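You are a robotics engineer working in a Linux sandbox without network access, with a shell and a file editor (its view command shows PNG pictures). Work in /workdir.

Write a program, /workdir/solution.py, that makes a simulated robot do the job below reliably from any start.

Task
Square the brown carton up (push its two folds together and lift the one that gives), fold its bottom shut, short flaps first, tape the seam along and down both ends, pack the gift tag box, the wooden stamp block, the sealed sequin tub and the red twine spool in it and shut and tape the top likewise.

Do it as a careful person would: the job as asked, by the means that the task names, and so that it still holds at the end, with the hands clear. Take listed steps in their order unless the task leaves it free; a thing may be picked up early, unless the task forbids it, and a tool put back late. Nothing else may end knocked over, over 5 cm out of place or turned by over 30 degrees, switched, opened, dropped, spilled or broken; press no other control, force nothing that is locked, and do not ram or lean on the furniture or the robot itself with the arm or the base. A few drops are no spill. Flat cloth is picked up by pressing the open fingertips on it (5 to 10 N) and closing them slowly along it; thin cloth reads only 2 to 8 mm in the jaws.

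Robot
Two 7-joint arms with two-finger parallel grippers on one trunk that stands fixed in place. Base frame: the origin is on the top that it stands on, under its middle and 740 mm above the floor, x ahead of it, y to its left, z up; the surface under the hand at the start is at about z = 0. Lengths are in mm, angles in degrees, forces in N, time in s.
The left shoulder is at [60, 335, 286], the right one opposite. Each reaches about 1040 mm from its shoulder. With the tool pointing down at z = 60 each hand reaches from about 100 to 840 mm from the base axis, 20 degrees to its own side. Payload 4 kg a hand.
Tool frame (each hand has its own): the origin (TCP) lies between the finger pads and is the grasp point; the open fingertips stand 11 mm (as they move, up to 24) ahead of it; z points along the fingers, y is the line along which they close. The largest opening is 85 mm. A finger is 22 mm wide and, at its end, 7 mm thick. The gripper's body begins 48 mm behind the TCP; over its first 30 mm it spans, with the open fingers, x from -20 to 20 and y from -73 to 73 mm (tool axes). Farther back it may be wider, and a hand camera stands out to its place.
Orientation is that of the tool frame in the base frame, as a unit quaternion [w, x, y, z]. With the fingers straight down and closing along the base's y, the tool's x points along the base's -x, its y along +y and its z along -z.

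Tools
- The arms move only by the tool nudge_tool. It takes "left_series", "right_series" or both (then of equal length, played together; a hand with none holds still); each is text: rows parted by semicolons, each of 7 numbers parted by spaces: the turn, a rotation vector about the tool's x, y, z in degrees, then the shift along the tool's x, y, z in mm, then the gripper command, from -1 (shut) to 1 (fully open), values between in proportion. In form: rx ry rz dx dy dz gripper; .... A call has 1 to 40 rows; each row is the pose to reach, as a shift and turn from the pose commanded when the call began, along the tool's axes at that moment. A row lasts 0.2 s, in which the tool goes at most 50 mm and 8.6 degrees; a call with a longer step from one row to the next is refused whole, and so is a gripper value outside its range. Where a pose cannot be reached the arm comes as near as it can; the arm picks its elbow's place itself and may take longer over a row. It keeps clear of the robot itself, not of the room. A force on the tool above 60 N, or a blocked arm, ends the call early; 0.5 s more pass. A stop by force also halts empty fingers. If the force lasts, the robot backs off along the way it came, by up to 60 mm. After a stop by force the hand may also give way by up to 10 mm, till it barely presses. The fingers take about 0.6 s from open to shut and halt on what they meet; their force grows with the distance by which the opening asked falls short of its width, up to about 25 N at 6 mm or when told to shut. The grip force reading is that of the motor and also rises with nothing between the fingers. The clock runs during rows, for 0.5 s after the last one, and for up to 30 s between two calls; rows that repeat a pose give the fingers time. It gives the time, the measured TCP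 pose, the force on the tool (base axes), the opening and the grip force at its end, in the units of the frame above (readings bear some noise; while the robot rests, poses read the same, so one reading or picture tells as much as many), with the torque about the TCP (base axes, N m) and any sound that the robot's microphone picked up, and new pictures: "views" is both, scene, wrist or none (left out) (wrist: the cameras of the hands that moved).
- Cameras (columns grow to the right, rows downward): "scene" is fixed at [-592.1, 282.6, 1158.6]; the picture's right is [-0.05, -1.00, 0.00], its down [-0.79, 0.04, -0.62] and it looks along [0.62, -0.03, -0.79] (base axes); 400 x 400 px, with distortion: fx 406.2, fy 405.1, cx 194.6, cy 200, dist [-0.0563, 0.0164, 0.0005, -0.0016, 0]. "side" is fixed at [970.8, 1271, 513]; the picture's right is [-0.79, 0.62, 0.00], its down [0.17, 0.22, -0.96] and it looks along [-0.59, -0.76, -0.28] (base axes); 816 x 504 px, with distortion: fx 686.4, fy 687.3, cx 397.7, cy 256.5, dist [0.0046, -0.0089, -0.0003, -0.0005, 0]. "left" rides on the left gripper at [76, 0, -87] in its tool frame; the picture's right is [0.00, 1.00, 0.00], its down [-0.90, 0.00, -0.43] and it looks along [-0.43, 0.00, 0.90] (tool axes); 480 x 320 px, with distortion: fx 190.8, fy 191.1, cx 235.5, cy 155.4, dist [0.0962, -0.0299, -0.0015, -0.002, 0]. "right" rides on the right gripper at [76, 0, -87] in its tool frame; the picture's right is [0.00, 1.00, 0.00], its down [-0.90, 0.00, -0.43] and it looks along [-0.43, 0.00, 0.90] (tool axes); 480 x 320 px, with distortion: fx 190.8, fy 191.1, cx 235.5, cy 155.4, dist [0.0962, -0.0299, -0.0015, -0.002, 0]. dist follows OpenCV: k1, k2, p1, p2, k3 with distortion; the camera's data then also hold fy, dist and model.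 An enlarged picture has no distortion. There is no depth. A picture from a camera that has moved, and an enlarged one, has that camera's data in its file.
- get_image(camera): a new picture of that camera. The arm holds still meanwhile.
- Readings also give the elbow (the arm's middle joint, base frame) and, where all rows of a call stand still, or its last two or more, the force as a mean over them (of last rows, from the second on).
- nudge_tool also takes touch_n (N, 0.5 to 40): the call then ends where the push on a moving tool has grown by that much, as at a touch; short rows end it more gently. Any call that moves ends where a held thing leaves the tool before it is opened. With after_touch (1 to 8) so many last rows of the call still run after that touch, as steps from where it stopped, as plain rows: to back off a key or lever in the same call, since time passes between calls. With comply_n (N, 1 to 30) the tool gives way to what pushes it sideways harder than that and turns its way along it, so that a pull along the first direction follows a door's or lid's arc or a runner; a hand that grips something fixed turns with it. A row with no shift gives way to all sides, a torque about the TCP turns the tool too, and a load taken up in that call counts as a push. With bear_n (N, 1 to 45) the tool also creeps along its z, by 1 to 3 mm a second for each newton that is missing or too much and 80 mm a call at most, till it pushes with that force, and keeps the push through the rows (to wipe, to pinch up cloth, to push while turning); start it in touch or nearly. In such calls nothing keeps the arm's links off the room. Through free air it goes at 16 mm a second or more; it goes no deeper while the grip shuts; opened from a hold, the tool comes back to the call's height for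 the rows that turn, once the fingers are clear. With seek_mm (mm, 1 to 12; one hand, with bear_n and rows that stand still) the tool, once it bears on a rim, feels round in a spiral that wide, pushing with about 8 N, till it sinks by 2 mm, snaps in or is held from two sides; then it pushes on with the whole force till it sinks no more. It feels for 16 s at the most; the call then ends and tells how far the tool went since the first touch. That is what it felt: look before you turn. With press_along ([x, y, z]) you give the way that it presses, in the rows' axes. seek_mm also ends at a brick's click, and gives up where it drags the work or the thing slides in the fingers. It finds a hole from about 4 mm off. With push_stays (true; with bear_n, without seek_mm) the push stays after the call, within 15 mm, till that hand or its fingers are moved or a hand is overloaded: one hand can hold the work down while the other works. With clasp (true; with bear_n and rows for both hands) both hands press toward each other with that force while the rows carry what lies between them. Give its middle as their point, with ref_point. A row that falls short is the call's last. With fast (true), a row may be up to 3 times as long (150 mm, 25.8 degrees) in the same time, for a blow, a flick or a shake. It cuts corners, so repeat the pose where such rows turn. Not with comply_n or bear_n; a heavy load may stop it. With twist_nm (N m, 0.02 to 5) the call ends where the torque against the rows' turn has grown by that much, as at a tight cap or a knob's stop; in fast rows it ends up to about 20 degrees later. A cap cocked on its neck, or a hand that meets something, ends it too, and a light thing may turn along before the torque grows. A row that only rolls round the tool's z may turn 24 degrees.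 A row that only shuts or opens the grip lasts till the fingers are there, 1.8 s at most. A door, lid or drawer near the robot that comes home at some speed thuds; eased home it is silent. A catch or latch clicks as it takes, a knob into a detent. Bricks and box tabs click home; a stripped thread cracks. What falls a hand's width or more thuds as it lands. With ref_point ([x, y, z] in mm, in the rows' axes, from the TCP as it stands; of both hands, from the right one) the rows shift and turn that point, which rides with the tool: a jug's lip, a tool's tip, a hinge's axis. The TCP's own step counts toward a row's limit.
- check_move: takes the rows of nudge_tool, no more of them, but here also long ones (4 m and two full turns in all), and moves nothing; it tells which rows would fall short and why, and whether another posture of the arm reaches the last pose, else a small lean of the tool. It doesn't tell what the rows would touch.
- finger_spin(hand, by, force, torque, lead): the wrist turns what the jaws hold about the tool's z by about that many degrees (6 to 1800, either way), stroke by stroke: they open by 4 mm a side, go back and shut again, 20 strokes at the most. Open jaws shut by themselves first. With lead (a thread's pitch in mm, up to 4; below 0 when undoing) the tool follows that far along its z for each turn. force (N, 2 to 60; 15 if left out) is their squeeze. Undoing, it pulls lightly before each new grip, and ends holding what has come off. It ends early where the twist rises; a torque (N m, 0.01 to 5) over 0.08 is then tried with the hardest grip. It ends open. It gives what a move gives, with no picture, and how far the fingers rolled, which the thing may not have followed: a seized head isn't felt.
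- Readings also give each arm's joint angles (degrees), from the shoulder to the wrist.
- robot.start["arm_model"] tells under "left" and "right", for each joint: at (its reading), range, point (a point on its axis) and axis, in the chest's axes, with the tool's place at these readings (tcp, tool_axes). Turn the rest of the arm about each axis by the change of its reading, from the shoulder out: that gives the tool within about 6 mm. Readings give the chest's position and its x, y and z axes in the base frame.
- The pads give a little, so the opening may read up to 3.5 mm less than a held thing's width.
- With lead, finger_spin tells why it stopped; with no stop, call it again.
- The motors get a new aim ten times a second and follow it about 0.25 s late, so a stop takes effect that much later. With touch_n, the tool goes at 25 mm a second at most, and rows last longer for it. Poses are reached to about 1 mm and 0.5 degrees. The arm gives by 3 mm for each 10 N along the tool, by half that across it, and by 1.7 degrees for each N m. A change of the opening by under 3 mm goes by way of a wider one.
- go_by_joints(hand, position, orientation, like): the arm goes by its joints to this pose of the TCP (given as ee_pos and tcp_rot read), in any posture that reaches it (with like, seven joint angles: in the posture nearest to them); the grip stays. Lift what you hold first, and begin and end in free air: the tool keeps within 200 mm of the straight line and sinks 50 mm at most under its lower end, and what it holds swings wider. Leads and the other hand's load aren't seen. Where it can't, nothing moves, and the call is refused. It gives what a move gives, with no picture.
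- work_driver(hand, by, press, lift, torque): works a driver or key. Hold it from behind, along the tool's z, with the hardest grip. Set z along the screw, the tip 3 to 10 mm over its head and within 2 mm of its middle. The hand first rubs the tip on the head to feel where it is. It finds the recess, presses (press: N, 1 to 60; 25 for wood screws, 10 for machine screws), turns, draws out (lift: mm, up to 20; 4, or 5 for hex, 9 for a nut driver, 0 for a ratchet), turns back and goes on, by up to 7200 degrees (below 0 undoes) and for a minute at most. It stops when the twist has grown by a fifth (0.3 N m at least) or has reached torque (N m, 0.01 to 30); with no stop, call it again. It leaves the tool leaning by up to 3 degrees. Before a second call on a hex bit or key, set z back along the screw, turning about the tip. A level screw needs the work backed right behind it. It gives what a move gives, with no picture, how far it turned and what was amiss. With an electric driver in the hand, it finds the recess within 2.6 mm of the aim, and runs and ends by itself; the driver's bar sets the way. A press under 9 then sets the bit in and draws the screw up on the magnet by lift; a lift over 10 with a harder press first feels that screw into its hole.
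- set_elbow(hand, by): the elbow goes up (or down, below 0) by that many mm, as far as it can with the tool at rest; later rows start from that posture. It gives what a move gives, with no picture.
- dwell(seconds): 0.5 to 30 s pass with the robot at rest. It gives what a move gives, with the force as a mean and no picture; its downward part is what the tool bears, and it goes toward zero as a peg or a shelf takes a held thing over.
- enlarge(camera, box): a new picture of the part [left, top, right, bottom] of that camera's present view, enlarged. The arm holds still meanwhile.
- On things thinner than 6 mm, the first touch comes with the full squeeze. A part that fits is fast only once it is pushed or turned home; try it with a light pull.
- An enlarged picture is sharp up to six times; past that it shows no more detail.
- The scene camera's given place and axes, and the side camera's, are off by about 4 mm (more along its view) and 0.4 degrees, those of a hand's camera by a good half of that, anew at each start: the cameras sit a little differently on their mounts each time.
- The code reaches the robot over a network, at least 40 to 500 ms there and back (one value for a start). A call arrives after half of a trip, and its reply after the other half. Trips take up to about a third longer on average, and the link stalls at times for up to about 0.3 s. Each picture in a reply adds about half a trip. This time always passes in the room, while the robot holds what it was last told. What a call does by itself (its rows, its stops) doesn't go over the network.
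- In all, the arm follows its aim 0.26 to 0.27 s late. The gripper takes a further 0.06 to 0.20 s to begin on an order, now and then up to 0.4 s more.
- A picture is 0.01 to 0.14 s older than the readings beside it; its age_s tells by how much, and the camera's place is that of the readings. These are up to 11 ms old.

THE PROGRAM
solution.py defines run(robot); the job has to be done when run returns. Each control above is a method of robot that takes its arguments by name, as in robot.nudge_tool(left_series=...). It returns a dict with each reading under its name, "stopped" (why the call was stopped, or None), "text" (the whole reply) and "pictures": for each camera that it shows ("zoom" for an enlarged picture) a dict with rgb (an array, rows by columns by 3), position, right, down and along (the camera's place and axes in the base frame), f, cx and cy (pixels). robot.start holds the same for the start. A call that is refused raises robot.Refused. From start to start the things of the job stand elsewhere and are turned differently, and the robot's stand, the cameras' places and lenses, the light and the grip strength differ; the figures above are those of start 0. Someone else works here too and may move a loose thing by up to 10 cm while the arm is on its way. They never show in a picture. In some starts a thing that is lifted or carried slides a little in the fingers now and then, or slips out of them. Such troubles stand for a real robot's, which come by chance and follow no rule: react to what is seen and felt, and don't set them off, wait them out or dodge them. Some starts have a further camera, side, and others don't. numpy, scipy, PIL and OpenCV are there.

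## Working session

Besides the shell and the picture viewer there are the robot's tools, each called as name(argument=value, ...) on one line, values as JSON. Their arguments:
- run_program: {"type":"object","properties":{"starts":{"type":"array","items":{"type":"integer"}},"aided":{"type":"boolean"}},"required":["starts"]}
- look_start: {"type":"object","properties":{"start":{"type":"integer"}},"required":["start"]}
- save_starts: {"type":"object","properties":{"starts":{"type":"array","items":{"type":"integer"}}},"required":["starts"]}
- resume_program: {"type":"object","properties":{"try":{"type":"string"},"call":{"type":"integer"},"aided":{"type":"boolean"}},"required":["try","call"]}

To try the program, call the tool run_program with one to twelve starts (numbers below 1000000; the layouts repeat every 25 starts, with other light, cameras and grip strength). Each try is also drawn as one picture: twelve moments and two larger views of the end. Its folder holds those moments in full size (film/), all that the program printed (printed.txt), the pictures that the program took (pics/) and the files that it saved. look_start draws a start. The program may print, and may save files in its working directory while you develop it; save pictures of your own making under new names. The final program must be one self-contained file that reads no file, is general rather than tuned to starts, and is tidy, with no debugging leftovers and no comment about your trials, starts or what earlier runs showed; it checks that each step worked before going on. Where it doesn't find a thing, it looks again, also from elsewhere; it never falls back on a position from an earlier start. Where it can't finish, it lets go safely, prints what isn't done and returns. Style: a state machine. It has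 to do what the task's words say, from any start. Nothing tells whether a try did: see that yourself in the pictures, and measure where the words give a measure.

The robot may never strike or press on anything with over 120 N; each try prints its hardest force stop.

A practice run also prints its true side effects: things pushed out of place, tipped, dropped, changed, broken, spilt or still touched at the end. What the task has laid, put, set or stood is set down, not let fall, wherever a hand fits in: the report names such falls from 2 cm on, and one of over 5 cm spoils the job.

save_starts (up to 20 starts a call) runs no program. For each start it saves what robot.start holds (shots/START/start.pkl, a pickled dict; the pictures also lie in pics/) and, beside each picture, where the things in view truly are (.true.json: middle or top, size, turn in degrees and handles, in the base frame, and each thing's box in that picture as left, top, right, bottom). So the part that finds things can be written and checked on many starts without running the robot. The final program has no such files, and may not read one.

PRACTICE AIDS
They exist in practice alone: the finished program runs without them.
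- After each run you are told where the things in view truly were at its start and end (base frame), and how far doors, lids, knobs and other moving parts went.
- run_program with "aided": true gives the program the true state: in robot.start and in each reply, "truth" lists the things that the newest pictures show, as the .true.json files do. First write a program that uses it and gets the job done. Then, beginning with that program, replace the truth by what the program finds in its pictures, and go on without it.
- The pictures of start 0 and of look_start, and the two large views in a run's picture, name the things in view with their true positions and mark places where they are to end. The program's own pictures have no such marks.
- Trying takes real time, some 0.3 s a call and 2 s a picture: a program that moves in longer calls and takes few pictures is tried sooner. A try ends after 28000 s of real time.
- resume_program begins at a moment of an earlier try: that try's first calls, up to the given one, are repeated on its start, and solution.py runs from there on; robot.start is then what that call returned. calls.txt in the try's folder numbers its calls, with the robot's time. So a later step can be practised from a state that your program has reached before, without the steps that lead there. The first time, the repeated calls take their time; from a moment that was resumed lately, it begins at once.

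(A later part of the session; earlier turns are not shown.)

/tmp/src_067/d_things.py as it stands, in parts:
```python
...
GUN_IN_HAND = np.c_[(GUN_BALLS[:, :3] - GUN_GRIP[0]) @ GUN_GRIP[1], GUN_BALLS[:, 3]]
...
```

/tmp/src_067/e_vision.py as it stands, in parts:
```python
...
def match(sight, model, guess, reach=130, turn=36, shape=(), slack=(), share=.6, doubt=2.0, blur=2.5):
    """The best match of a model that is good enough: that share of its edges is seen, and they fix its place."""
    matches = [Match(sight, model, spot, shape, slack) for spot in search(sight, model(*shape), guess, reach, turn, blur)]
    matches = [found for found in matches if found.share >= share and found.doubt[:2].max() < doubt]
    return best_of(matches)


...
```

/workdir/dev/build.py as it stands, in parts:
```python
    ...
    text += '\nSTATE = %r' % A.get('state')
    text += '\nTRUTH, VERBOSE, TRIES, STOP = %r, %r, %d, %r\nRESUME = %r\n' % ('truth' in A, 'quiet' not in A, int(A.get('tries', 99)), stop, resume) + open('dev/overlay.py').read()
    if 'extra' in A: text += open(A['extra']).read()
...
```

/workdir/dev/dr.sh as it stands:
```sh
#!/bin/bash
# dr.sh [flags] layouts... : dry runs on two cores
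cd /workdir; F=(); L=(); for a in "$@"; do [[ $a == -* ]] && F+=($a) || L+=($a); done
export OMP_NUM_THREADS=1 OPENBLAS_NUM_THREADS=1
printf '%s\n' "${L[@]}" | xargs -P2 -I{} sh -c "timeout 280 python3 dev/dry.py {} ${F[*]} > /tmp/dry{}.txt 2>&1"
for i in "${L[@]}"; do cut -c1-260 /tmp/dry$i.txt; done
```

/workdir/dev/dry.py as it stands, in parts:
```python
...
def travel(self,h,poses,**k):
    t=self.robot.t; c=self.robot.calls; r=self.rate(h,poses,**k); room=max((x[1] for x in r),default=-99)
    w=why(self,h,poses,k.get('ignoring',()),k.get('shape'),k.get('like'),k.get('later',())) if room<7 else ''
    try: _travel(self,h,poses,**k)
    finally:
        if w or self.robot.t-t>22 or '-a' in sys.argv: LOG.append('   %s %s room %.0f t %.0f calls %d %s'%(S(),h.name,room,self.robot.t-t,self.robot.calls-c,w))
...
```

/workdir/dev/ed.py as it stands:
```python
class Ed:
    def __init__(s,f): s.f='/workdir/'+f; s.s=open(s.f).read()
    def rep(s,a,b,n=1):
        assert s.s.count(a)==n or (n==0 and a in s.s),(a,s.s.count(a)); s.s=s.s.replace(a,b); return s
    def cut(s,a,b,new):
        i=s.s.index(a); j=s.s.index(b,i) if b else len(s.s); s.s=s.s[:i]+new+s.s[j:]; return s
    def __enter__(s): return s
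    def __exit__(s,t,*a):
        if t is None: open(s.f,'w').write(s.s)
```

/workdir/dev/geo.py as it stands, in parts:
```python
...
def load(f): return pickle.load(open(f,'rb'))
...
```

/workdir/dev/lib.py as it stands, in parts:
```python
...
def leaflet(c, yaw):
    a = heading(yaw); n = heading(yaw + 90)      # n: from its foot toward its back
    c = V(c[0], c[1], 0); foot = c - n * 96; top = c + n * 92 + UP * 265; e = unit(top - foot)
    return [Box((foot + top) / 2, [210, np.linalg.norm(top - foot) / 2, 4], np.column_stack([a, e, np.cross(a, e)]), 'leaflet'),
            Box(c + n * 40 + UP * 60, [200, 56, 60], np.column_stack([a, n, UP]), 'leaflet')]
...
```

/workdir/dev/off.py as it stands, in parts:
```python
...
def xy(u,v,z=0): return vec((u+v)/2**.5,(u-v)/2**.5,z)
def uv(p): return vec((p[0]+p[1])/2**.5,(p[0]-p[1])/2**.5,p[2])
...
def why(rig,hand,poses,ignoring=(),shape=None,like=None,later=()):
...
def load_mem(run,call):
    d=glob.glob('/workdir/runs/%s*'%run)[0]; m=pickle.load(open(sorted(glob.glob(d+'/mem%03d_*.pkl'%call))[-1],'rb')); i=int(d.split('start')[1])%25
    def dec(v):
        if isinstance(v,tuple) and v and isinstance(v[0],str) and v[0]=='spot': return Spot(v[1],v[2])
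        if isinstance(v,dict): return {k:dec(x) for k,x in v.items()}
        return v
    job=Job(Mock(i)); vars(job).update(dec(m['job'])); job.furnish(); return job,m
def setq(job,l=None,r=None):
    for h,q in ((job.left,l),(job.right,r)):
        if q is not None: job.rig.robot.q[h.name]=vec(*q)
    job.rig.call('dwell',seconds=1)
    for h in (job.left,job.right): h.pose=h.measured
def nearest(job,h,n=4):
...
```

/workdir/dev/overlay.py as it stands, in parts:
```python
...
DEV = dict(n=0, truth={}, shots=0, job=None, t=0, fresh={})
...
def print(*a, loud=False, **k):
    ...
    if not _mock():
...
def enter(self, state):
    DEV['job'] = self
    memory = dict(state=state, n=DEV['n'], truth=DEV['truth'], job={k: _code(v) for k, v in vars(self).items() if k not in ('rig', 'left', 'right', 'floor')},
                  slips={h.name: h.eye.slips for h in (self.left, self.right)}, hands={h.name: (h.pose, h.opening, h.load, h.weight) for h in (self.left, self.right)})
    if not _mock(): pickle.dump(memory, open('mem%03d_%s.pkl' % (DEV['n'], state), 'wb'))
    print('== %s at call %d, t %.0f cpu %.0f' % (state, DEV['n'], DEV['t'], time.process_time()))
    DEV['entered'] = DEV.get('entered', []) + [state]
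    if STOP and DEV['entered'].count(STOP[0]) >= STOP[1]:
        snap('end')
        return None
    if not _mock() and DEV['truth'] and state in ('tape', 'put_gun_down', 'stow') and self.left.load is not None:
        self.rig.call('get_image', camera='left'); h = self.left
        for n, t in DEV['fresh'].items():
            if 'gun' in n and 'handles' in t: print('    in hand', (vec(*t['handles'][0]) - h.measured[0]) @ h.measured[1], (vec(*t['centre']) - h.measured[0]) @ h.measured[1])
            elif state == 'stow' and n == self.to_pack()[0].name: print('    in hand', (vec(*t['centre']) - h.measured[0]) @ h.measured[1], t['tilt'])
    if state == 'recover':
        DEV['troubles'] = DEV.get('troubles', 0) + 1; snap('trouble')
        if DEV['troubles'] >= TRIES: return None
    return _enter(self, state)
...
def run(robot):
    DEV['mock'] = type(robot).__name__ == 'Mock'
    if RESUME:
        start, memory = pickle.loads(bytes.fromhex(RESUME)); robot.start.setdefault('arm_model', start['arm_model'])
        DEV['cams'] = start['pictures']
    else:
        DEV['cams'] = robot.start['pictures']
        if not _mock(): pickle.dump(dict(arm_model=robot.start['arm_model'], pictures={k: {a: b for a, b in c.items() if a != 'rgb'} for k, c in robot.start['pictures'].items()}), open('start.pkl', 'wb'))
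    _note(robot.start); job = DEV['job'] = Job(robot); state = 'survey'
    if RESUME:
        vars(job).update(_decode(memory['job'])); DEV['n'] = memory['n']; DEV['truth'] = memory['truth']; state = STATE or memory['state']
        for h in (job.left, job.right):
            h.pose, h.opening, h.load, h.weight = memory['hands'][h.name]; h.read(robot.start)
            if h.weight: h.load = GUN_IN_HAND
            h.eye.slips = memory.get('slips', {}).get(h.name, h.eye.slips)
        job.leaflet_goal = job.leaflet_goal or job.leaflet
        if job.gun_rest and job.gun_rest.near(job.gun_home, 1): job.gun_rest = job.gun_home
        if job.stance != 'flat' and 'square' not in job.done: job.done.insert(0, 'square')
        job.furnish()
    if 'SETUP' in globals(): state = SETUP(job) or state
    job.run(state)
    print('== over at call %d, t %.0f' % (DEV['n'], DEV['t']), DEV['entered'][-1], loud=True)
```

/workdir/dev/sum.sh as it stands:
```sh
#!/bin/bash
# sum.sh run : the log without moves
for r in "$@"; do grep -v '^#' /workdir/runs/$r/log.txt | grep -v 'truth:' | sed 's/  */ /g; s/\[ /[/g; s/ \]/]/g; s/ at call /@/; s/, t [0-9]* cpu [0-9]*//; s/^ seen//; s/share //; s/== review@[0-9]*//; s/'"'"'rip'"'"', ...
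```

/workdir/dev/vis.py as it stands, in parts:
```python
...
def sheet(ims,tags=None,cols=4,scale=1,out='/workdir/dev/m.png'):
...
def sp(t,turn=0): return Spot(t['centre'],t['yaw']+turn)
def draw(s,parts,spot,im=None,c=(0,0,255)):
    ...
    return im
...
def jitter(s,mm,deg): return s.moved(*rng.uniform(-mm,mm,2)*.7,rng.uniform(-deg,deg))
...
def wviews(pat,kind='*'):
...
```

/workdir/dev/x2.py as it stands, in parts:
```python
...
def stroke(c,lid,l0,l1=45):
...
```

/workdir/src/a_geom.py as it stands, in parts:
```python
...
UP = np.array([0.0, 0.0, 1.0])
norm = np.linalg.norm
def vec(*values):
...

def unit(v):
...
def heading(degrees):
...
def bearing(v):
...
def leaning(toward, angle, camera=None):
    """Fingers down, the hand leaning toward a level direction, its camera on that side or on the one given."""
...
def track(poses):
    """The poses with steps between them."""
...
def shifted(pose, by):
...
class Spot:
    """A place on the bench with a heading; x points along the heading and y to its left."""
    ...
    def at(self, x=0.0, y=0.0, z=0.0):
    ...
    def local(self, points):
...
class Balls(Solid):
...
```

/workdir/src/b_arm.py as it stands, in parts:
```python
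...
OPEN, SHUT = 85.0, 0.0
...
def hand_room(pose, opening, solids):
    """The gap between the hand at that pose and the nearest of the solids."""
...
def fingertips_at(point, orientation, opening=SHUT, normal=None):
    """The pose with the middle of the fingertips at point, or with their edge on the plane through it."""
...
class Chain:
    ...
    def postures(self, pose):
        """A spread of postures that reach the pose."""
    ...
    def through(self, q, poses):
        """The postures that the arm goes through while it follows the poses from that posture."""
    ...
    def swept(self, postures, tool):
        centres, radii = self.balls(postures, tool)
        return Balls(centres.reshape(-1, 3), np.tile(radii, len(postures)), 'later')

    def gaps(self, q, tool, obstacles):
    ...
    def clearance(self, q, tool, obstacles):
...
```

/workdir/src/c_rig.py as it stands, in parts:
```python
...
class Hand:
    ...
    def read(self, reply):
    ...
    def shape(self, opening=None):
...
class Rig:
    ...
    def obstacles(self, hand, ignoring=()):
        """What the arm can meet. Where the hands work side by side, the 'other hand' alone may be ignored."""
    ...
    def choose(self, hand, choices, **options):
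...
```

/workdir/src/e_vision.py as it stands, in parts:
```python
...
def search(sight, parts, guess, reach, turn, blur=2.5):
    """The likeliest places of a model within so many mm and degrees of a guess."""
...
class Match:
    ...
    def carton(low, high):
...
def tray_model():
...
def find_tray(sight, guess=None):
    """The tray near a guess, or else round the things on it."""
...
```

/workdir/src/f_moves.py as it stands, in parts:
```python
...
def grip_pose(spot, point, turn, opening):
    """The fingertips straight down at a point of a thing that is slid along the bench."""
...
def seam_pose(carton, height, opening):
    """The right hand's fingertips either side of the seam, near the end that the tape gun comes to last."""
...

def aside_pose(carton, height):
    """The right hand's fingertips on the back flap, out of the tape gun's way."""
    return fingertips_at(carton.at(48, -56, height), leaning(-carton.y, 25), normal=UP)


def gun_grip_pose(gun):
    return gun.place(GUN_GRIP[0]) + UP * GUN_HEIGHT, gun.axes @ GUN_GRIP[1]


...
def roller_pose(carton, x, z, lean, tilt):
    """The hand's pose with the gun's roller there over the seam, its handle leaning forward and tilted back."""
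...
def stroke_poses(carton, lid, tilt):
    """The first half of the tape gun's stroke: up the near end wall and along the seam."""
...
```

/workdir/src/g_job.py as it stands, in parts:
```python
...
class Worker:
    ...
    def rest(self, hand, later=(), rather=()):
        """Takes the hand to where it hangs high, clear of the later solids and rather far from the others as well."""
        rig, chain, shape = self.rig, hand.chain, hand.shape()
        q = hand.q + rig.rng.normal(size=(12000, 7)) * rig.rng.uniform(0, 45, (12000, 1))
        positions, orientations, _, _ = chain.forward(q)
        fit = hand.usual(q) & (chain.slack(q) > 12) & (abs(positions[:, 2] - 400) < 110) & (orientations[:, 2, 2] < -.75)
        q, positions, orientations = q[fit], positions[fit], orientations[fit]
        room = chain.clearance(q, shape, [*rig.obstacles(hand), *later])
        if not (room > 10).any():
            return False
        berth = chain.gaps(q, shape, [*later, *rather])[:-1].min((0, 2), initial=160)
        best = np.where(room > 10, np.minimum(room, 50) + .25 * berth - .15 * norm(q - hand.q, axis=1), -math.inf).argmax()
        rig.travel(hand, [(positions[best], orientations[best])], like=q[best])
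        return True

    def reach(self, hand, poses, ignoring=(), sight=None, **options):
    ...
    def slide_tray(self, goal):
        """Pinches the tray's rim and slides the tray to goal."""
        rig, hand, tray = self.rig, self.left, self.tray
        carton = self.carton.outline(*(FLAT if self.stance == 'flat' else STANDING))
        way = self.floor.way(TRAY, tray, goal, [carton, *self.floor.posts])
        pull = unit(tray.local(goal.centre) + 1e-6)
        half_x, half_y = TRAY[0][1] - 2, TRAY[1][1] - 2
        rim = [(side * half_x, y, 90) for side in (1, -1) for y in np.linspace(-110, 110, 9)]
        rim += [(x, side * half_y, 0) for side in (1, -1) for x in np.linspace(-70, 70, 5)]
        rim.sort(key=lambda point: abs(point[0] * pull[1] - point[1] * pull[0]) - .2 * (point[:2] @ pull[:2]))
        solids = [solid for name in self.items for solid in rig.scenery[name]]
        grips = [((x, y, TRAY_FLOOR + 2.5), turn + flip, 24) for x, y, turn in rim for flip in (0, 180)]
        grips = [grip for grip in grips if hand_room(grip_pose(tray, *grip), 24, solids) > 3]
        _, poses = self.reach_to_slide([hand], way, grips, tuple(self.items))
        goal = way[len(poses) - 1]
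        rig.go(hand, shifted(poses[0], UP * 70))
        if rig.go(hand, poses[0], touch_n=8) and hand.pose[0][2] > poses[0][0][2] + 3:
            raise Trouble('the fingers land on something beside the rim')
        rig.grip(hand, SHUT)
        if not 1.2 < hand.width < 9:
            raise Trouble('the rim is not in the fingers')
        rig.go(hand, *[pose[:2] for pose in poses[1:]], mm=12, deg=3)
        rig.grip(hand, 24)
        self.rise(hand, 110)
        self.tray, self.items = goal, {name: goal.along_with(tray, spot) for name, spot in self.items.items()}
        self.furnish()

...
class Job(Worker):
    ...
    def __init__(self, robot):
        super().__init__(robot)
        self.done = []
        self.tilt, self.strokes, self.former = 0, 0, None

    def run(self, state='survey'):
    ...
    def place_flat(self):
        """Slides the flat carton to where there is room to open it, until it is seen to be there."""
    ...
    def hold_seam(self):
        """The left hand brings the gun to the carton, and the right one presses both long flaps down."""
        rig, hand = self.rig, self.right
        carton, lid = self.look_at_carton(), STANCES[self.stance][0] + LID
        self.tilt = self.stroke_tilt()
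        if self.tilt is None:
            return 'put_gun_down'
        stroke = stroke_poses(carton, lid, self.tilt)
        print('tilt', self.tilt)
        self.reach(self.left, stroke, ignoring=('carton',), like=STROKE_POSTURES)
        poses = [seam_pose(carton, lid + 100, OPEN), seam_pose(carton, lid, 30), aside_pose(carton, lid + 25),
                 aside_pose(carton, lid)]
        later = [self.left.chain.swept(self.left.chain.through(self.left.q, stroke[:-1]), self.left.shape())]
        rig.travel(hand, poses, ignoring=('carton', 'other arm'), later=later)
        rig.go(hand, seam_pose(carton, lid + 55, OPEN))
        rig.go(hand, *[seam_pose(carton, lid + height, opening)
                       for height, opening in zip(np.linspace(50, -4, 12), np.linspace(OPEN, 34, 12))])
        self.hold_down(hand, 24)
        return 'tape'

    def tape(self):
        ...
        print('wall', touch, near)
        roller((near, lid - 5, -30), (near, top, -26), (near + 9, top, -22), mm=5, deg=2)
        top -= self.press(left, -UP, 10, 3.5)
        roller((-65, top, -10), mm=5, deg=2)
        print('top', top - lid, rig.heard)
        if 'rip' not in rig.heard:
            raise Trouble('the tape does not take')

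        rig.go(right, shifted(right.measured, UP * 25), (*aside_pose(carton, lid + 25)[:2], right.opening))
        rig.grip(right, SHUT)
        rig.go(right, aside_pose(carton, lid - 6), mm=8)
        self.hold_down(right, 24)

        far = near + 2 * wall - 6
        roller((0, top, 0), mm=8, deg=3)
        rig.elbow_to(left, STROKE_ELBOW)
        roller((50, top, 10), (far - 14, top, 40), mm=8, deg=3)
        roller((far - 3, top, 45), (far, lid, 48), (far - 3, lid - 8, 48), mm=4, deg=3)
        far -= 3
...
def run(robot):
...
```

```bash
cd /workdir; cat > /tmp/b.py <<'EOF'
exec(open('/workdir/dev/off.py').read())
import resource, cProfile, pstats, re
def lastq(run,call):
    q={}
    for l in open(glob.glob('/workdir/runs/%s/log.txt'%run)[0]):
        m=re.match(r'#(\d+) t\d+ . ([lr]) .* w\d+ \[([^\]]*)\]',l)
        if m and int(m[1])<=call: q[m[2]]=vec(*map(float,m[3].split()))
    return q.get('l'),q.get('r')
job,m=load_mem('070_start113',30); setq(job,*lastq('070_start113',33))
job.look_at_sleeve=lambda a: job.carton
def go():
    try: job.place_flat()
    except Trouble as t: print(t)
t=time.time(); c=time.process_time(); cProfile.run('go()','/tmp/prof'); print(time.time()-t,time.process_time()-c,resource.getrusage(0).ru_maxrss/1e3)
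pstats.Stats('/tmp/prof').sort_stats('cumtime').print_stats(16)
EOF
python3 /tmp/b.py | cut -c1-140; nproc; free -m
```

```text
the fingertips do not meet the carton where it was seen
5.191025495529175 5.183644763 1694.24
Tue Dec 22 19:41:32 2026    /tmp/prof

         908779 function calls (908499 primitive calls) in 5.189 seconds

   Ordered by: cumulative time
   List reduced from 295 to 16 due to restriction <16>

   ncalls  tottime  percall  cumtime  percall filename:lineno(function)
        1    0.000    0.000    5.189    5.189 {built-in method builtins.exec}
        1    0.000    0.000    5.189    5.189 <string>:1(<module>)
        1    0.000    0.000    5.189    5.189 /tmp/b.py:11(go)
        1    0.000    0.000    5.189    5.189 /workdir/src/g_job.py:547(place_flat)
        1    0.000    0.000    4.663    4.663 /workdir/src/g_job.py:248(drag)
        1    0.000    0.000    4.659    4.659 /workdir/src/g_job.py:235(reach_to_slide)
        1    0.000    0.000    4.587    4.587 /workdir/src/g_job.py:155(reach)
      227    0.052    0.000    4.381    0.019 /workdir/src/b_arm.py:125(gaps)
  896/784    0.001    0.000    4.172    0.005 {built-in method builtins.any}
        1    0.000    0.000    4.170    4.170 /workdir/src/g_job.py:160(make_room)
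        2    0.000    0.000    4.170    2.085 /workdir/src/g_job.py:161(<genexpr>)
        1    0.002    0.002    4.160    4.160 /workdir/src/g_job.py:140(rest)
      829    3.666    0.004    3.869    0.005 /workdir/src/a_geom.py:171(distance)
       42    0.001    0.000    2.454    0.058 /workdir/src/b_arm.py:137(clearance)
    58775    0.488    0.000    0.488    0.000 {method 'reduce' of 'numpy.ufunc' objects}
     6858    0.092    0.000    0.409    0.000 /workdir/src/a_geom.py:184(apart)


2
               total        used        free      shared  buff/cache   available
Mem:            3984         589        3194          13         427        3395
Swap:              0           0           0
```

```bash
cd /workdir; cat >> dev/off.py <<'EOF'
def lastq(run,call):
    q={}
    for l in open(glob.glob('/workdir/runs/%s/log.txt'%run)[0]):
        m=re.match(r'#(\d+) t\d+ . ([lr]) .* w\d+ \[([^\]]*)\]',l)
        if m and int(m[1])<=call: q[m[2]]=vec(*map(float,m[3].split()))
    return q.get('l'),q.get('r')
EOF
cat > /tmp/e.py <<'EOF'
exec(open('/workdir/dev/ed.py').read())
with Ed('src/b_arm.py') as e:
    e.rep('''        centres, radii = self.balls(postures, tool)
        return Balls(centres.reshape(-1, 3), np.tile(radii, len(postures)), 'later')
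''','''        """The room that the arm takes up in all these postures. Of balls that nearly coincide, one is kept."""
        centres, radii = self.balls(postures, tool)
        balls = np.c_[centres.reshape(-1, 3), np.tile(radii, len(postures))]
        balls = balls[np.unique(np.round(balls / [30, 30, 30, 15]), axis=0, return_index=True)[1]]
        return Balls(balls[:, :3], balls[:, 3] + 2, 'later')
''')
with Ed('src/g_job.py') as e:
    e.rep('''        q, positions, orientations = q[fit], positions[fit], orientations[fit]
        room = chain.clearance(q, shape, [*rig.obstacles(hand), *later])
        if not (room > 10).any():
            return False
        berth = chain.gaps(q, shape, [*later, *rather])[:-1].min((0, 2), initial=160)
        best = np.where(room > 10, np.minimum(room, 50) + .25 * berth - .15 * norm(q - hand.q, axis=1), -math.inf).argmax()
        rig.travel(hand, [(positions[best], orientations[best])], like=q[best])
        return True
''','''        for some in np.array_split(np.flatnonzero(fit), 20):
            gaps = chain.gaps(q[some], shape, [*rather, *later, *obstacles]).min(2)
            room, berth = gaps[len(rather):].min(0), gaps[:len(rather) + len(later)].min(0, initial=160)
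            gains = np.minimum(room, 50) + .25 * berth - .15 * norm(q[some] - hand.q, axis=1)
            worth[some] = np.where(room > 10, gains, -math.inf)
        best = worth.argmax()
        if worth[best] > -math.inf:
            rig.travel(hand, [(positions[best], orientations[best])], like=q[best])
        return worth[best] > -math.inf
''')
    e.rep('''        rig, chain, shape = self.rig, hand.chain, hand.shape()
        q = hand.q + rig.rng.normal(size=(12000, 7)) * rig.rng.uniform(0, 45, (12000, 1))
''','''        rig, chain, shape, obstacles = self.rig, hand.chain, hand.shape(), self.rig.obstacles(hand)
        q = hand.q + rig.rng.normal(size=(8000, 7)) * rig.rng.uniform(0, 50, (8000, 1))
        worth = np.full(len(q), -math.inf)
''')
EOF
python3 /tmp/e.py; python3 /tmp/b.py | cut -c1-140 | head -3
grep -E '^#(41[89]|42[0-9]) ' runs/070_start108/log.txt | cut -c1-150
cat > /tmp/c.py <<'EOF'
exec(open('/workdir/dev/off.py').read())
job,m=load_mem('070_start108',428); setq(job,*lastq('070_start108',428)); job.left.load=GUN_IN_HAND; job.left.width=21
rig=job.rig; carton=job.carton; lid=104; stroke=stroke_poses(carton,lid,0)
poses = [seam_pose(carton, lid + 100, OPEN), seam_pose(carton, lid, 30), aside_pose(carton, lid + 25), aside_pose(carton, lid)]
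later=[job.left.chain.swept(job.left.chain.through(job.left.q, stroke[:-1]), job.left.shape())]
print(uv(job.leaflet.centre),job.leaflet.yaw,uv(carton.centre),carton.yaw)
print(nearest(job,job.right))
for k in range(1,5): print(why(rig,job.right,poses[:k],('carton','other arm'),later=later),'|',why(rig,job.right,poses[:k],('carton','other arm')))
EOF
python3 /tmp/c.py
```

```text
the fingertips do not meet the carton where it was seen
1.605522632598877 1.603867312 132.536
Tue Dec 22 19:42:00 2026    /tmp/prof
#418 t1092 n l [-190.4 -120.6   31.1] F [0.1 0.4 0.1] w52 [  -2  -65 -138   97   17   41 -118]  
#419 t1093 n l [-190.5 -120.5   31.1] F [-0.4  0.  -0.1] w23 [  -2  -65 -138   97   17   41 -118]  
#420 t1096 n l [-190.8 -120.6  191.5] F [0.6 1.3 0.2] w23 [   0  -46 -135   96   23   56 -110]  
#421 t1100 n r [377.2  56.9 385.5] F [-0.3  0.3  0.3] w85 [ -98  -35 -136   51  152  -87   17]  
#423 t1106 n r [321.2 221.5 333.8] F [ 0.2 -0.4  0.1] w85 [-105  -34 -129   64  155  -92   15]  
#424 t1111 n l [  52.8 -122.9  168.1] F [0.1 0.7 0.3] w23 [  10  -50 -104  116  -13   69 -155]  
#425 t1113 n l [ 79.  -83.2 192. ] F [-0.2  0.2  0.8] w23 [   8  -61  -81  120  -24   72 -156]  
#426 t1115 n l [119.9  -1.8 254.3] F [-0.5 -0.9  1. ] w23 [   0  -76  -50  130  -36   68 -155]  
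#427 t1116 g l [119.7  -2.2 254.5] F [-0.4 -0.1  1.2] w23 [   3  -73  -54  130  -33   65 -161]  
#428 t1117 n l [135.3  12.6 268. ] F [-0.6  1.  -0.5] w23 [   0  -78  -48  132  -36   64 -157]  
[254.5 205.4   0. ] 42.03697005807344 [421.3  33.7   0. ] 41.43571961415513
[(49, 'shelf', 16), (57, 'leaflet', 32), (157, 'mast', 9), (158, 'carton', 28)]
50 later ball 26 step 0/1 [-113  -52 -147   48  136  -78   29] | 50 joint 3 step 0/1 [-113  -52 -147   48  136  -78   29]
42 later ball 23 step 2/3 [-113  -52 -147   48  136  -78   29] | 50 joint 3 step 2/3 [-113  -52 -147   48  136  -78   29]
-3 leaflet ball 23 step 7/8 [-104  -60 -115   48  108  -90   36] | -3 leaflet ball 23 step 7/8 [-103  -75  -72   48 -111  110 -145]
-16 leaflet ball 23 step 8/9 [-113  -52 -147   49  -44   78 -151] | -16 leaflet ball 23 step 8/9 [-113  -52 -147   49  -44   78 -151]
```

```bash
cd /workdir; cat > /tmp/e.py <<'EOF'
exec(open('/workdir/dev/ed.py').read())
with Ed('src/f_moves.py') as e:
    e.cut('def aside_pose(','def gun_grip_pose(','''def aside_pose(carton, height, lean, turn):
    """The right hand's fingertips on the back flap, out of the tape gun's way, its camera turned from the back."""
    orientation = leaning(-carton.y, lean, camera=heading(carton.yaw - 90 - turn))
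    return fingertips_at(carton.at(48, -56, height), orientation, normal=UP)


''')
with Ed('src/g_job.py') as e:
    e.rep('''        poses = [seam_pose(carton, lid + 100, OPEN), seam_pose(carton, lid, 30), aside_pose(carton, lid + 25),
                 aside_pose(carton, lid)]
''','''        choices = [[seam_pose(carton, lid + 100, OPEN), seam_pose(carton, lid, 30),
                    *[aside_pose(carton, lid + height, lean, turn) for height in (25, 0)]]
                   for lean, turn in ((25, 0), (25, 30), (25, 60), (18, 30), (18, 60), (18, 90))]
''')
    e.rep('''        rig.travel(hand, poses, ignoring=('carton', 'other arm'), later=later)
''','''        poses = rig.choose(hand, choices, enough=10, ignoring=('carton', 'other arm'), later=later)
        self.aside = poses[-1]
        rig.travel(hand, poses, ignoring=('carton', 'other arm'), later=later)
''')
    e.rep('''(*aside_pose(carton, lid + 25)[:2], right.opening))''','''shifted(self.aside[:2], UP * 25))''')
    e.rep('''aside_pose(carton, lid - 6), mm=8)''','''shifted(self.aside, UP * -6), mm=8)''')
    e.rep('''self.tilt, self.strokes, self.former = 0, 0, None''','''self.tilt, self.aside, self.strokes, self.former = 0, None, 0, None''')
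EOF
python3 /tmp/e.py; cat >> /tmp/c.py <<'EOF'
EOF
sed -i '/^poses = /d; /^for k in range/d' /tmp/c.py; cat >> /tmp/c.py <<'EOF'
for lean,turn in ((25, 0), (25, 30), (25, 60), (18, 30), (18, 60), (18, 90)):
    poses=[seam_pose(carton, lid + 100, OPEN), seam_pose(carton, lid, 30),*[aside_pose(carton, lid + height, lean, turn) for height in (25, 0)]]
    full=stroke+[roller_pose(carton,x,115,l,0) for x,l in ((50,10),(105,40))]
    G=job.left.shape(); B=[Balls(p[0]+G[:,:3]@p[1].T,G[:,3],'g') for p in track(full)]
    print(lean,turn,why(rig,job.right,poses,('carton','other arm'),later=later), hand_room(poses[-1],0,B))
EOF
python3 /tmp/c.py; for r in 100 102 103 107 109 110 112 123; do W=1000 dev/sum.sh 070_start$r | grep -oE 'in hand \[[^]]*\] \[[^]]*\]' | tr '\n' ' '; echo; done
```

```text
[254.5 205.4   0. ] 42.03697005807344 [421.3  33.7   0. ] 41.43571961415513
[(49, 'shelf', 16), (57, 'leaflet', 32), (157, 'mast', 9), (158, 'carton', 28)]
25 0 -16 leaflet ball 23 step 8/9 [-113  -52 -147   49  -44   78 -151] 16.163063663911643
25 30 -3 leaflet ball 23 step 5/6 [-113  -52 -147   49  -44   78 -151] 14.694325254502672
25 60 15 leaflet ball 27 step 5/6 [-113  -52 -147   49  -44   78 -151] 8.25705684959064
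18 30 11 leaflet ball 23 step 6/7 [-113  -52 -147   49  -44   78 -151] 5.174378337314842
18 60 28 leaflet ball 34 step 5/6 [-113  -52 -147   49  -44   78 -151] 1.3960939785317592
18 90 18 leaflet ball 34 step 6/7 [-113  -52 -147   48  136  -78   29] -0.5299143068975951
in hand [-23.5 -0.2 -23.1] [37.1 -17.1 47.5] in hand [-23.1 -0.6 -22.8] [39.6 -17.1 46.1] in hand [-21.8 -0.5 -24.8] [38.8 -18.2 46.5] in hand [-21.7 -0.3 -24.3] [41.5 -16. 44.6] 
in hand [-23.2 -0.4 -24.7] [36.2 -18.2 46.5] in hand [-24.4 -0.2 -24.] [38.5 -16.1 45.5] in hand [-23.7 -0.3 -26.5] [35.8 -17.4 44.9] in hand [-24.7 -0.5 -25.8] [38.6 -15.8 43.7] 
in hand [-23.5 -0.1 -23.2] [36.5 -18.3 48.6] in hand [-24.2 -0.4 -22.8] [37.5 -16.7 47.] in hand [-21.7 -0.1 -23.3] [38.4 -17.5 48.7] in hand [-22.6 0.2 -22.6] [39.5 -16.5 48.2] 
in hand [-22.5 0.4 -24.4] [37.1 -17.7 47.7] in hand [-23.2 -1. -23.4] [40.5 -16. 44.6] in hand [-23.4 0.7 -24.3] [36. -17.3 48.] in hand [-24.1 -0. -22.5] [38.7 -17.4 46.6] 
in hand [-22.6 -0.3 -22.3] [37.1 -17.2 49.1] in hand [-23.4 0.2 -22.] [38.7 -16.4 48.6] in hand [-22.8 -0. -22.9] [37. -16.8 48.4] in hand [-23.5 -0.7 -22.9] [37.7 -17.2 48.5] 
in hand [-21.9 0.3 -21.4] [38.7 -17.8 49.9] in hand [-22.9 -0.4 -20.4] [39.7 -16.6 48.8] in hand [-21.9 0.4 -23.5] [38.8 -17.5 47.7] in hand [-23.3 -0.3 -22.4] [41.1 -16.6 45.4] 
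in hand [-23.4 0.1 -24.] [36.8 -17.9 47.5] in hand [-26.4 -0.7 -22.5] [36. -17.6 48.] in hand [-23.5 0.5 -24.4] [36.8 -17.6 47.1] in hand [-24.3 0.1 -24.6] [38.5 -16.6 46.4] 
in hand [-22.1 0.2 -24.3] [37.2 -16.2 47.8] in hand [-22.8 -0.5 -23.6] [40.9 -16.3 45.8] in hand [-22.4 0.2 -23.3] [37.1 -16.8 48.2] in hand [-23.9 0.1 -23.2] [39.9 -16.7 46.3] 
```

```bash
cd /workdir; W=170 dev/sum.sh 070_start103 | head -14; for r in 100 102 103 107 109 110 112 123; do echo $r $(grep -c '^== ' runs/070_start$r/log.txt) $(W=1000 dev/sum.sh 070_start$r | grep -oE '^(place_flat|clear_tray|make_way|return_tray|splay_long|centre_carton|shift_leaflet|pick|square_up|fold_long|fold_short|take_gun)' | uniq -c | tr -s ' \n' ' ') $(grep -c 'False_' runs/070_start$r/log.txt); done; grep -h 'opened' runs/070*/log.txt | tr '\n' ' '
```

```text
survey@0  bench [859. -259.3] yaw 45.0 0.45 n 53   
seek_gun@7  tape gun [-166.9 -132.1] yaw -45.5 0.96 n 99 err [2.2 -0. -0.5]  
clear_tray@14  tray [525.6 -25.4] yaw -75.9 0.91 n 113 err [-4.9 -1.6 0.1] clear_tray: the fingers land on something beside the rim 
recover@21  leaflet [221.5 239.] yaw 45.0 0.87 n 250 err [1.6 0.7 -0.]  
clear_tray@29  tray [525.7 -25.6] yaw -75.9 0.97 n 116 err [-4.7 -1.6 0.1] 
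clear_tray@44  tray [724.2 -139.7] yaw -45.8 0.86 n 103 err [-3.9 3.4 0.2] 
place_flat@46  carton [218.2 -60.] yaw 44.3 [1.5] 0.75 n 112 err [-1.7 -0.1 -0.7] 
place_flat@60  carton [421.4 -0.9] yaw 45.5 [2.4] 0.99 n 154 err [0.7 0.2 -0.5] 
square_up@64 
check_square@82  carton [399.1 -1.6] yaw 45.3 [89.4] 0.90 n 122 err [1.1 0.9 -0.7] opened 89.37090240307116 
roll@87 tilt 0.07894412926871536 spin 156 squeeze 9.757963929340512   carton bottom up [419.6 27.2] yaw 44.7 [0.3 1. -0.1 0.] 1.02 n 143 err [-1.5 1. -0.3] 
fold_short@103   carton bottom up [420.3 27.8] yaw 43.8 [79.2 80.7 0.6 0.4] 0.91 n 156 err [0.1 0.4 -0.2] 
fold_long@114   carton bottom up [420.9 35.] yaw 40.8 [73. 77.9 57.9 55.3] 0.97 n 216 err [-1.2 0.8 -0.2] 
100 56 3 clear_tray 2 place_flat 1 square_up 1 fold_short 1 fold_long 1 take_gun 4 pick 1 fold_short 1 fold_long 1 take_gun 2 make_way 2 return_tray 0
102 56 2 clear_tray 3 place_flat 1 square_up 1 fold_short 1 fold_long 1 take_gun 4 pick 1 fold_short 1 fold_long 1 take_gun 2 make_way 2 return_tray 0
103 58 3 clear_tray 2 place_flat 1 square_up 1 fold_short 1 fold_long 1 take_gun 4 pick 1 fold_short 1 fold_long 1 take_gun 2 make_way 2 return_tray 0
107 55 2 clear_tray 2 place_flat 1 square_up 1 fold_short 1 fold_long 1 take_gun 4 pick 1 fold_short 1 fold_long 1 take_gun 2 make_way 2 return_tray 0
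109 56 2 clear_tray 2 place_flat 1 square_up 1 fold_short 1 fold_long 1 take_gun 4 pick 1 fold_short 1 fold_long 1 take_gun 3 make_way 2 return_tray 0
110 58 1 shift_leaflet 2 clear_tray 3 place_flat 1 square_up 1 fold_short 1 fold_long 1 take_gun 4 pick 1 fold_short 1 fold_long 1 take_gun 2 make_way 2 return_tray 0
112 55 2 clear_tray 2 place_flat 1 square_up 1 fold_short 1 fold_long 1 take_gun 4 pick 1 fold_short 1 fold_long 1 take_gun 2 make_way 2 return_tray 0
123 57 2 clear_tray 2 place_flat 1 square_up 1 fold_short 1 fold_long 2 take_gun 4 pick 1 fold_short 1 fold_long 1 take_gun 2 make_way 2 return_tray 0
opened 80.9786733969282 opened 91.99224629524254 opened 89.37090240307116 opened 82.98427485359726 opened 91.29959931861495 opened 80.39392215888294 opened 91.08339245373666 opened 90.39385541143206 opened 91.00354976833624 
```

```bash
cd /workdir; grep -E '^#(19|20|21|3[4-9]) ' runs/070_start103/log.txt | cut -c1-170; grep -B2 'opened 8[0-3]' runs/070*/log.txt | cut -c1-190; cat > /tmp/b.py <<'EOF'
exec(open('/workdir/dev/vis.py').read())
R=[]
for v in wviews('0[67][07]*','*_tray'):
    if 'order tray' not in v['truth']: continue
    t=sp(v['truth']['order tray']); m=find_tray(v['s'],jitter(t,20,5))
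    if m:
        e=m.spot.centre-t.centre; cam=v['s'].position-t.centre; d=unit(cam*[1,1,0]); n=heading(bearing(d)+90)
        R.append((e@d,e@n,norm(cam[:2]),cam[2],m.share,*t.local(m.spot.centre)[:2]))
R=np.array(R); print(len(R),np.median(R,0),R.std(0))
ims=[]
for v in wviews('070_start103','clear_tray')[:2]:
    t=sp(v['truth']['order tray']); m=find_tray(v['s'],t); im=draw(v['s'],tray_model(),t,c=(255,0,0)); ims.append(draw(v['s'],tray_model(),m.spot,im))
sheet(ims,scale=1.6)
EOF
python3 /tmp/b.py
```

```text
#19 t58 n l [599.7 -95.2 138.1] F [-0.4 -0.2 -0.5] w25 [ 23  35  76 122 -42  57  62]  
#20 t59 n l [599.9 -94.6  99.4] F [ 0.3  0.1 -0.6] w25 [ 19  39  70 125 -50  52  69]  
#21 t63 n l [599.9 -95.7  34.9] F [-1.2 -0.5  1.6] w25 [ 11  46  59 128 -62  44  77]  stopped in row 2 (left hand): touch
#34 t98 n l [525.7 -46.  301.4] F [ 0.  -0.6  0.5] w85 [-124  -32  -70  108  -30   86  -75]  
#36 t104 n l [ 565.4 -122.9  307.8] F [ 0.4 -0.3 -0.9] w25 [-127   -7  -85  106   -7   73  -41]  
#37 t106 g l [ 564.9 -122.7  308.4] F [ 0.1  0.2 -0.2] w25 [-96   0 -62 107   0  72 -52]  
#38 t109 n l [669.7 -53.2 140.1] F [ 0.2 -0.4  0.5] w25 [-63  40 -58 105  40  58 -26]  
#39 t110 n l [670.8 -53.7  98.9] F [ 0.6  0.  -0.1] w25 [-60  43 -53 108  43  52 -28]  
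runs/070_start100/log.txt-    seen carton  [424.3  21.6] yaw 45.2 [81.] share 0.93 n 132 err [ 0.8  1.8 -0.8]
runs/070_start100/log.txt-    truth: carton [424, 23, 2] yaw -134 tilt 0, left wall=81.1
runs/070_start100/log.txt:opened 80.9786733969282
--
runs/070_start107/log.txt-    seen carton  [413.5   6.5] yaw 43.8 [83.] share 0.93 n 124 err [ 3.4 -0.8 -0.2]
runs/070_start107/log.txt-    truth: carton [410, 6, 2] yaw -136 tilt 0, left wall=84.1
runs/070_start107/log.txt:opened 82.98427485359726
--
runs/070_start109/log.txt-    seen carton  [423.6  -9.5] yaw 46.7 [80.4] share 0.90 n 129 err [-0.6  1.1 -0.3]
runs/070_start109/log.txt-    truth: carton [424, -8, 2] yaw -133 tilt 0, left wall=80.7
runs/070_start109/log.txt:opened 80.39392215888294
64 [ -0.9   0.5  93.3 386.    0.9  -3.7   1.3] [ 3.6  4.5 36.6  4.6  0.1  4.8  2.7]
```

View /workdir/dev/m.png

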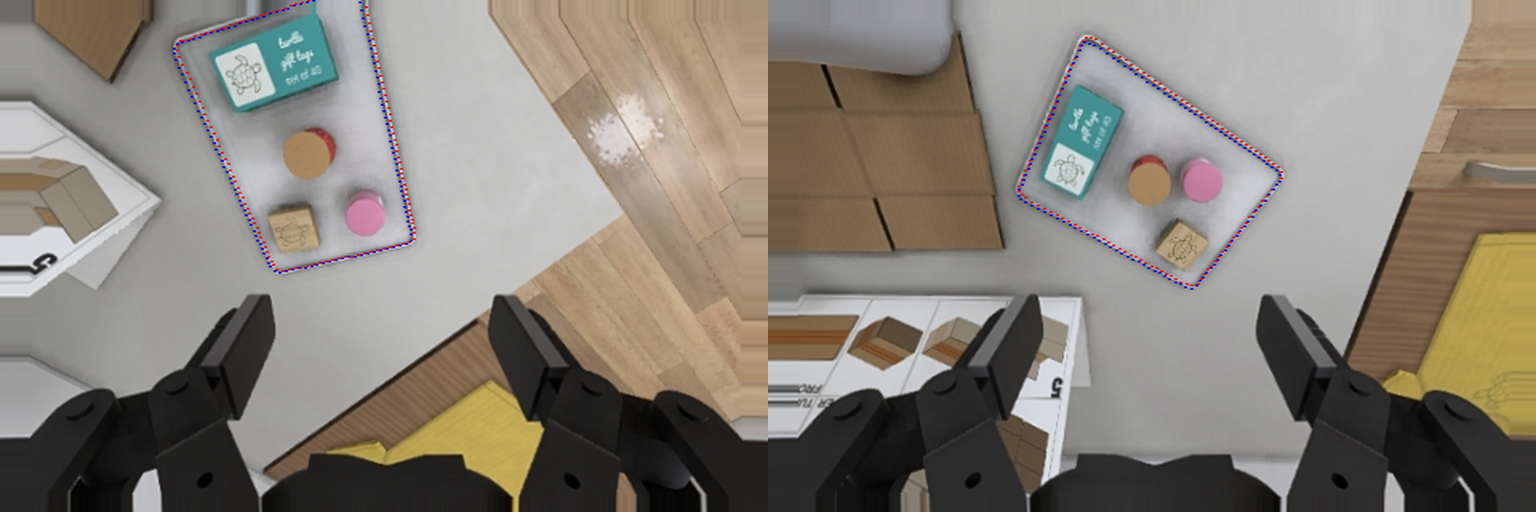

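```bash
cd /workdir; cat > /tmp/b.py <<'EOF'
exec(open('/workdir/dev/off.py').read())
for d in sorted(glob.glob('/workdir/runs/0[67][07]_*')):
    L=open(d+'/log.txt').read().split('\n')
    for i,l in enumerate(L):
        m=re.match(r'#(\d+) t\d+ n l \[([^\]]*)\].* w2[45] ',l)
        if m and float(m[2].split()[2])<40 and ' w2' in L[i-1] and float(re.search(r'\[([^\]]*)\]',L[i-1])[1].split()[2])>80:
            w=[f for f in sorted(glob.glob(d+'/w*_tray.pkl')) if int(f.split('/w')[-1][:3])<int(m[1])]
            if not w: continue
            t=pickle.load(open(w[-1],'rb'))['all']['order tray']; T=Spot(t['centre'],t['yaw']); p=xy(*map(float,m[2].split()))
            nx=re.search(r' w(\d+) ',L[i+1]); print(d[-3:],m[1],T.local(p),'touch' in l,nx and nx[1], t.get('size'))
EOF
python3 /tmp/b.py
```

```text
100 25 [91.4 -2.4 29.6] False 3 [200.0, 280.0, 10.0]
100 34 [ 91.9 -25.8  29.8] False 3 [200.0, 280.0, 10.0]
104 59 [-93.4 110.5  28. ] False 3 [200.0, 280.0, 10.0]
104 519 [   5.3 -136.6   29.9] False 3 [200.0, 280.0, 10.0]
105 41 [100.5  49.3  29. ] False 3 [200.0, 280.0, 10.0]
105 514 [-92.6  -3.5  29.7] False 3 [200.0, 280.0, 10.0]
106 43 [101.5  31.   30.6] False 3 [200.0, 280.0, 10.0]
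106 547 [ 31.9 138.2  28.5] False 2 [200.0, 280.0, 10.0]
111 25 [-94.  105.8  28.5] False 3 [200.0, 280.0, 10.0]
113 26 [92.8 -0.8 28.8] False 3 [200.0, 280.0, 10.0]
100 25 [91.9 -2.8 30.5] False 3 [200.0, 280.0, 10.0]
100 34 [ 90.5 -26.8  30.1] False 3 [200.0, 280.0, 10.0]
100 471 [93.9 25.1 30. ] False 3 [200.0, 280.0, 10.0]
101 19 [102.3  80.3  29.2] False 3 [200.0, 280.0, 10.0]
102 20 [-79.7 138.8  29. ] False 3 [200.0, 280.0, 10.0]
102 467 [  -7.8 -133.4   28.8] False 3 [200.0, 280.0, 10.0]
103 21 [ 93.6 -29.   34.9] True None [200.0, 280.0, 10.0]
103 40 [  92.4 -110.3   30.9] False 3 [200.0, 280.0, 10.0]
103 475 [-101.4   56.8   27.9] False 3 [200.0, 280.0, 10.0]
107 24 [-99.9 -26.4  29.1] False 3 [200.0, 280.0, 10.0]
107 461 [92.1  3.  29.4] False 3 [200.0, 280.0, 10.0]
108 21 [-102.3  -25.8   27.9] False 3 [200.0, 280.0, 10.0]
109 23 [   4.1 -133.4   28.6] False 3 [200.0, 280.0, 10.0]
110 35 [ 73.5 139.6  28. ] False 3 [200.0, 280.0, 10.0]
110 487 [ -32.3 -136.8   28.4] False 3 [200.0, 280.0, 10.0]
112 21 [101.9 -29.6  29.2] False 3 [200.0, 280.0, 10.0]
112 459 [-93.5  25.8  28.8] False 3 [200.0, 280.0, 10.0]
113 24 [92.7  1.1 29.2] False 3 [200.0, 280.0, 10.0]
122 38 [   4.3 -138.3   28.1] False 3 [200.0, 280.0, 10.0]
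123 26 [   6.4 -130.8   30.3] False 3 [200.0, 280.0, 10.0]
123 512 [  -3.6 -136.5   29.5] False 3 [200.0, 280.0, 10.0]
```

```bash
cd /workdir; cat > /tmp/e.py <<'EOF'
exec(open('/workdir/dev/ed.py').read())
with Ed('src/g_job.py') as e:
    e.rep('''        grips = [grip for grip in grips if hand_room(grip_pose(tray, *grip), 24, solids) > 3]
''','''        grips = [grip for least, most in ((11, math.inf), (3, 11)) for grip in grips
                 if least < hand_room(grip_pose(tray, *grip), 24, solids) <= most]
''')
    e.rep("(18, 30), (18, 60), (18, 90))]","(20, 45), (20, 70))]")
with Ed('dev/overlay.py') as e:
    e.rep("t %.0f cpu %.0f' % (state, DEV['n'], DEV['t'], time.process_time()))","t %.0f cpu %.0f' % (state, DEV['n'], DEV['t'], time.process_time()))\n    DEV['rss'] = __import__('resource').getrusage(0).ru_maxrss // 1000")
    e.rep("DEV['entered'][-1], loud=True)","DEV['entered'][-1], 'MB', DEV['rss'], 'cpu %.0f' % time.process_time(), loud=True)")
EOF
python3 /tmp/e.py; dev/dr.sh 8 13; python3 dev/build.py tries=4
```

```text
8 cpu 46 ['tilt 0', 'tilt 0', '== over at call 398, t 899 finish MB 177 cpu 47']

13 cpu 41 ['tilt 0', 'tilt 0', '== over at call 352, t 829 finish MB 177 cpu 41']
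```

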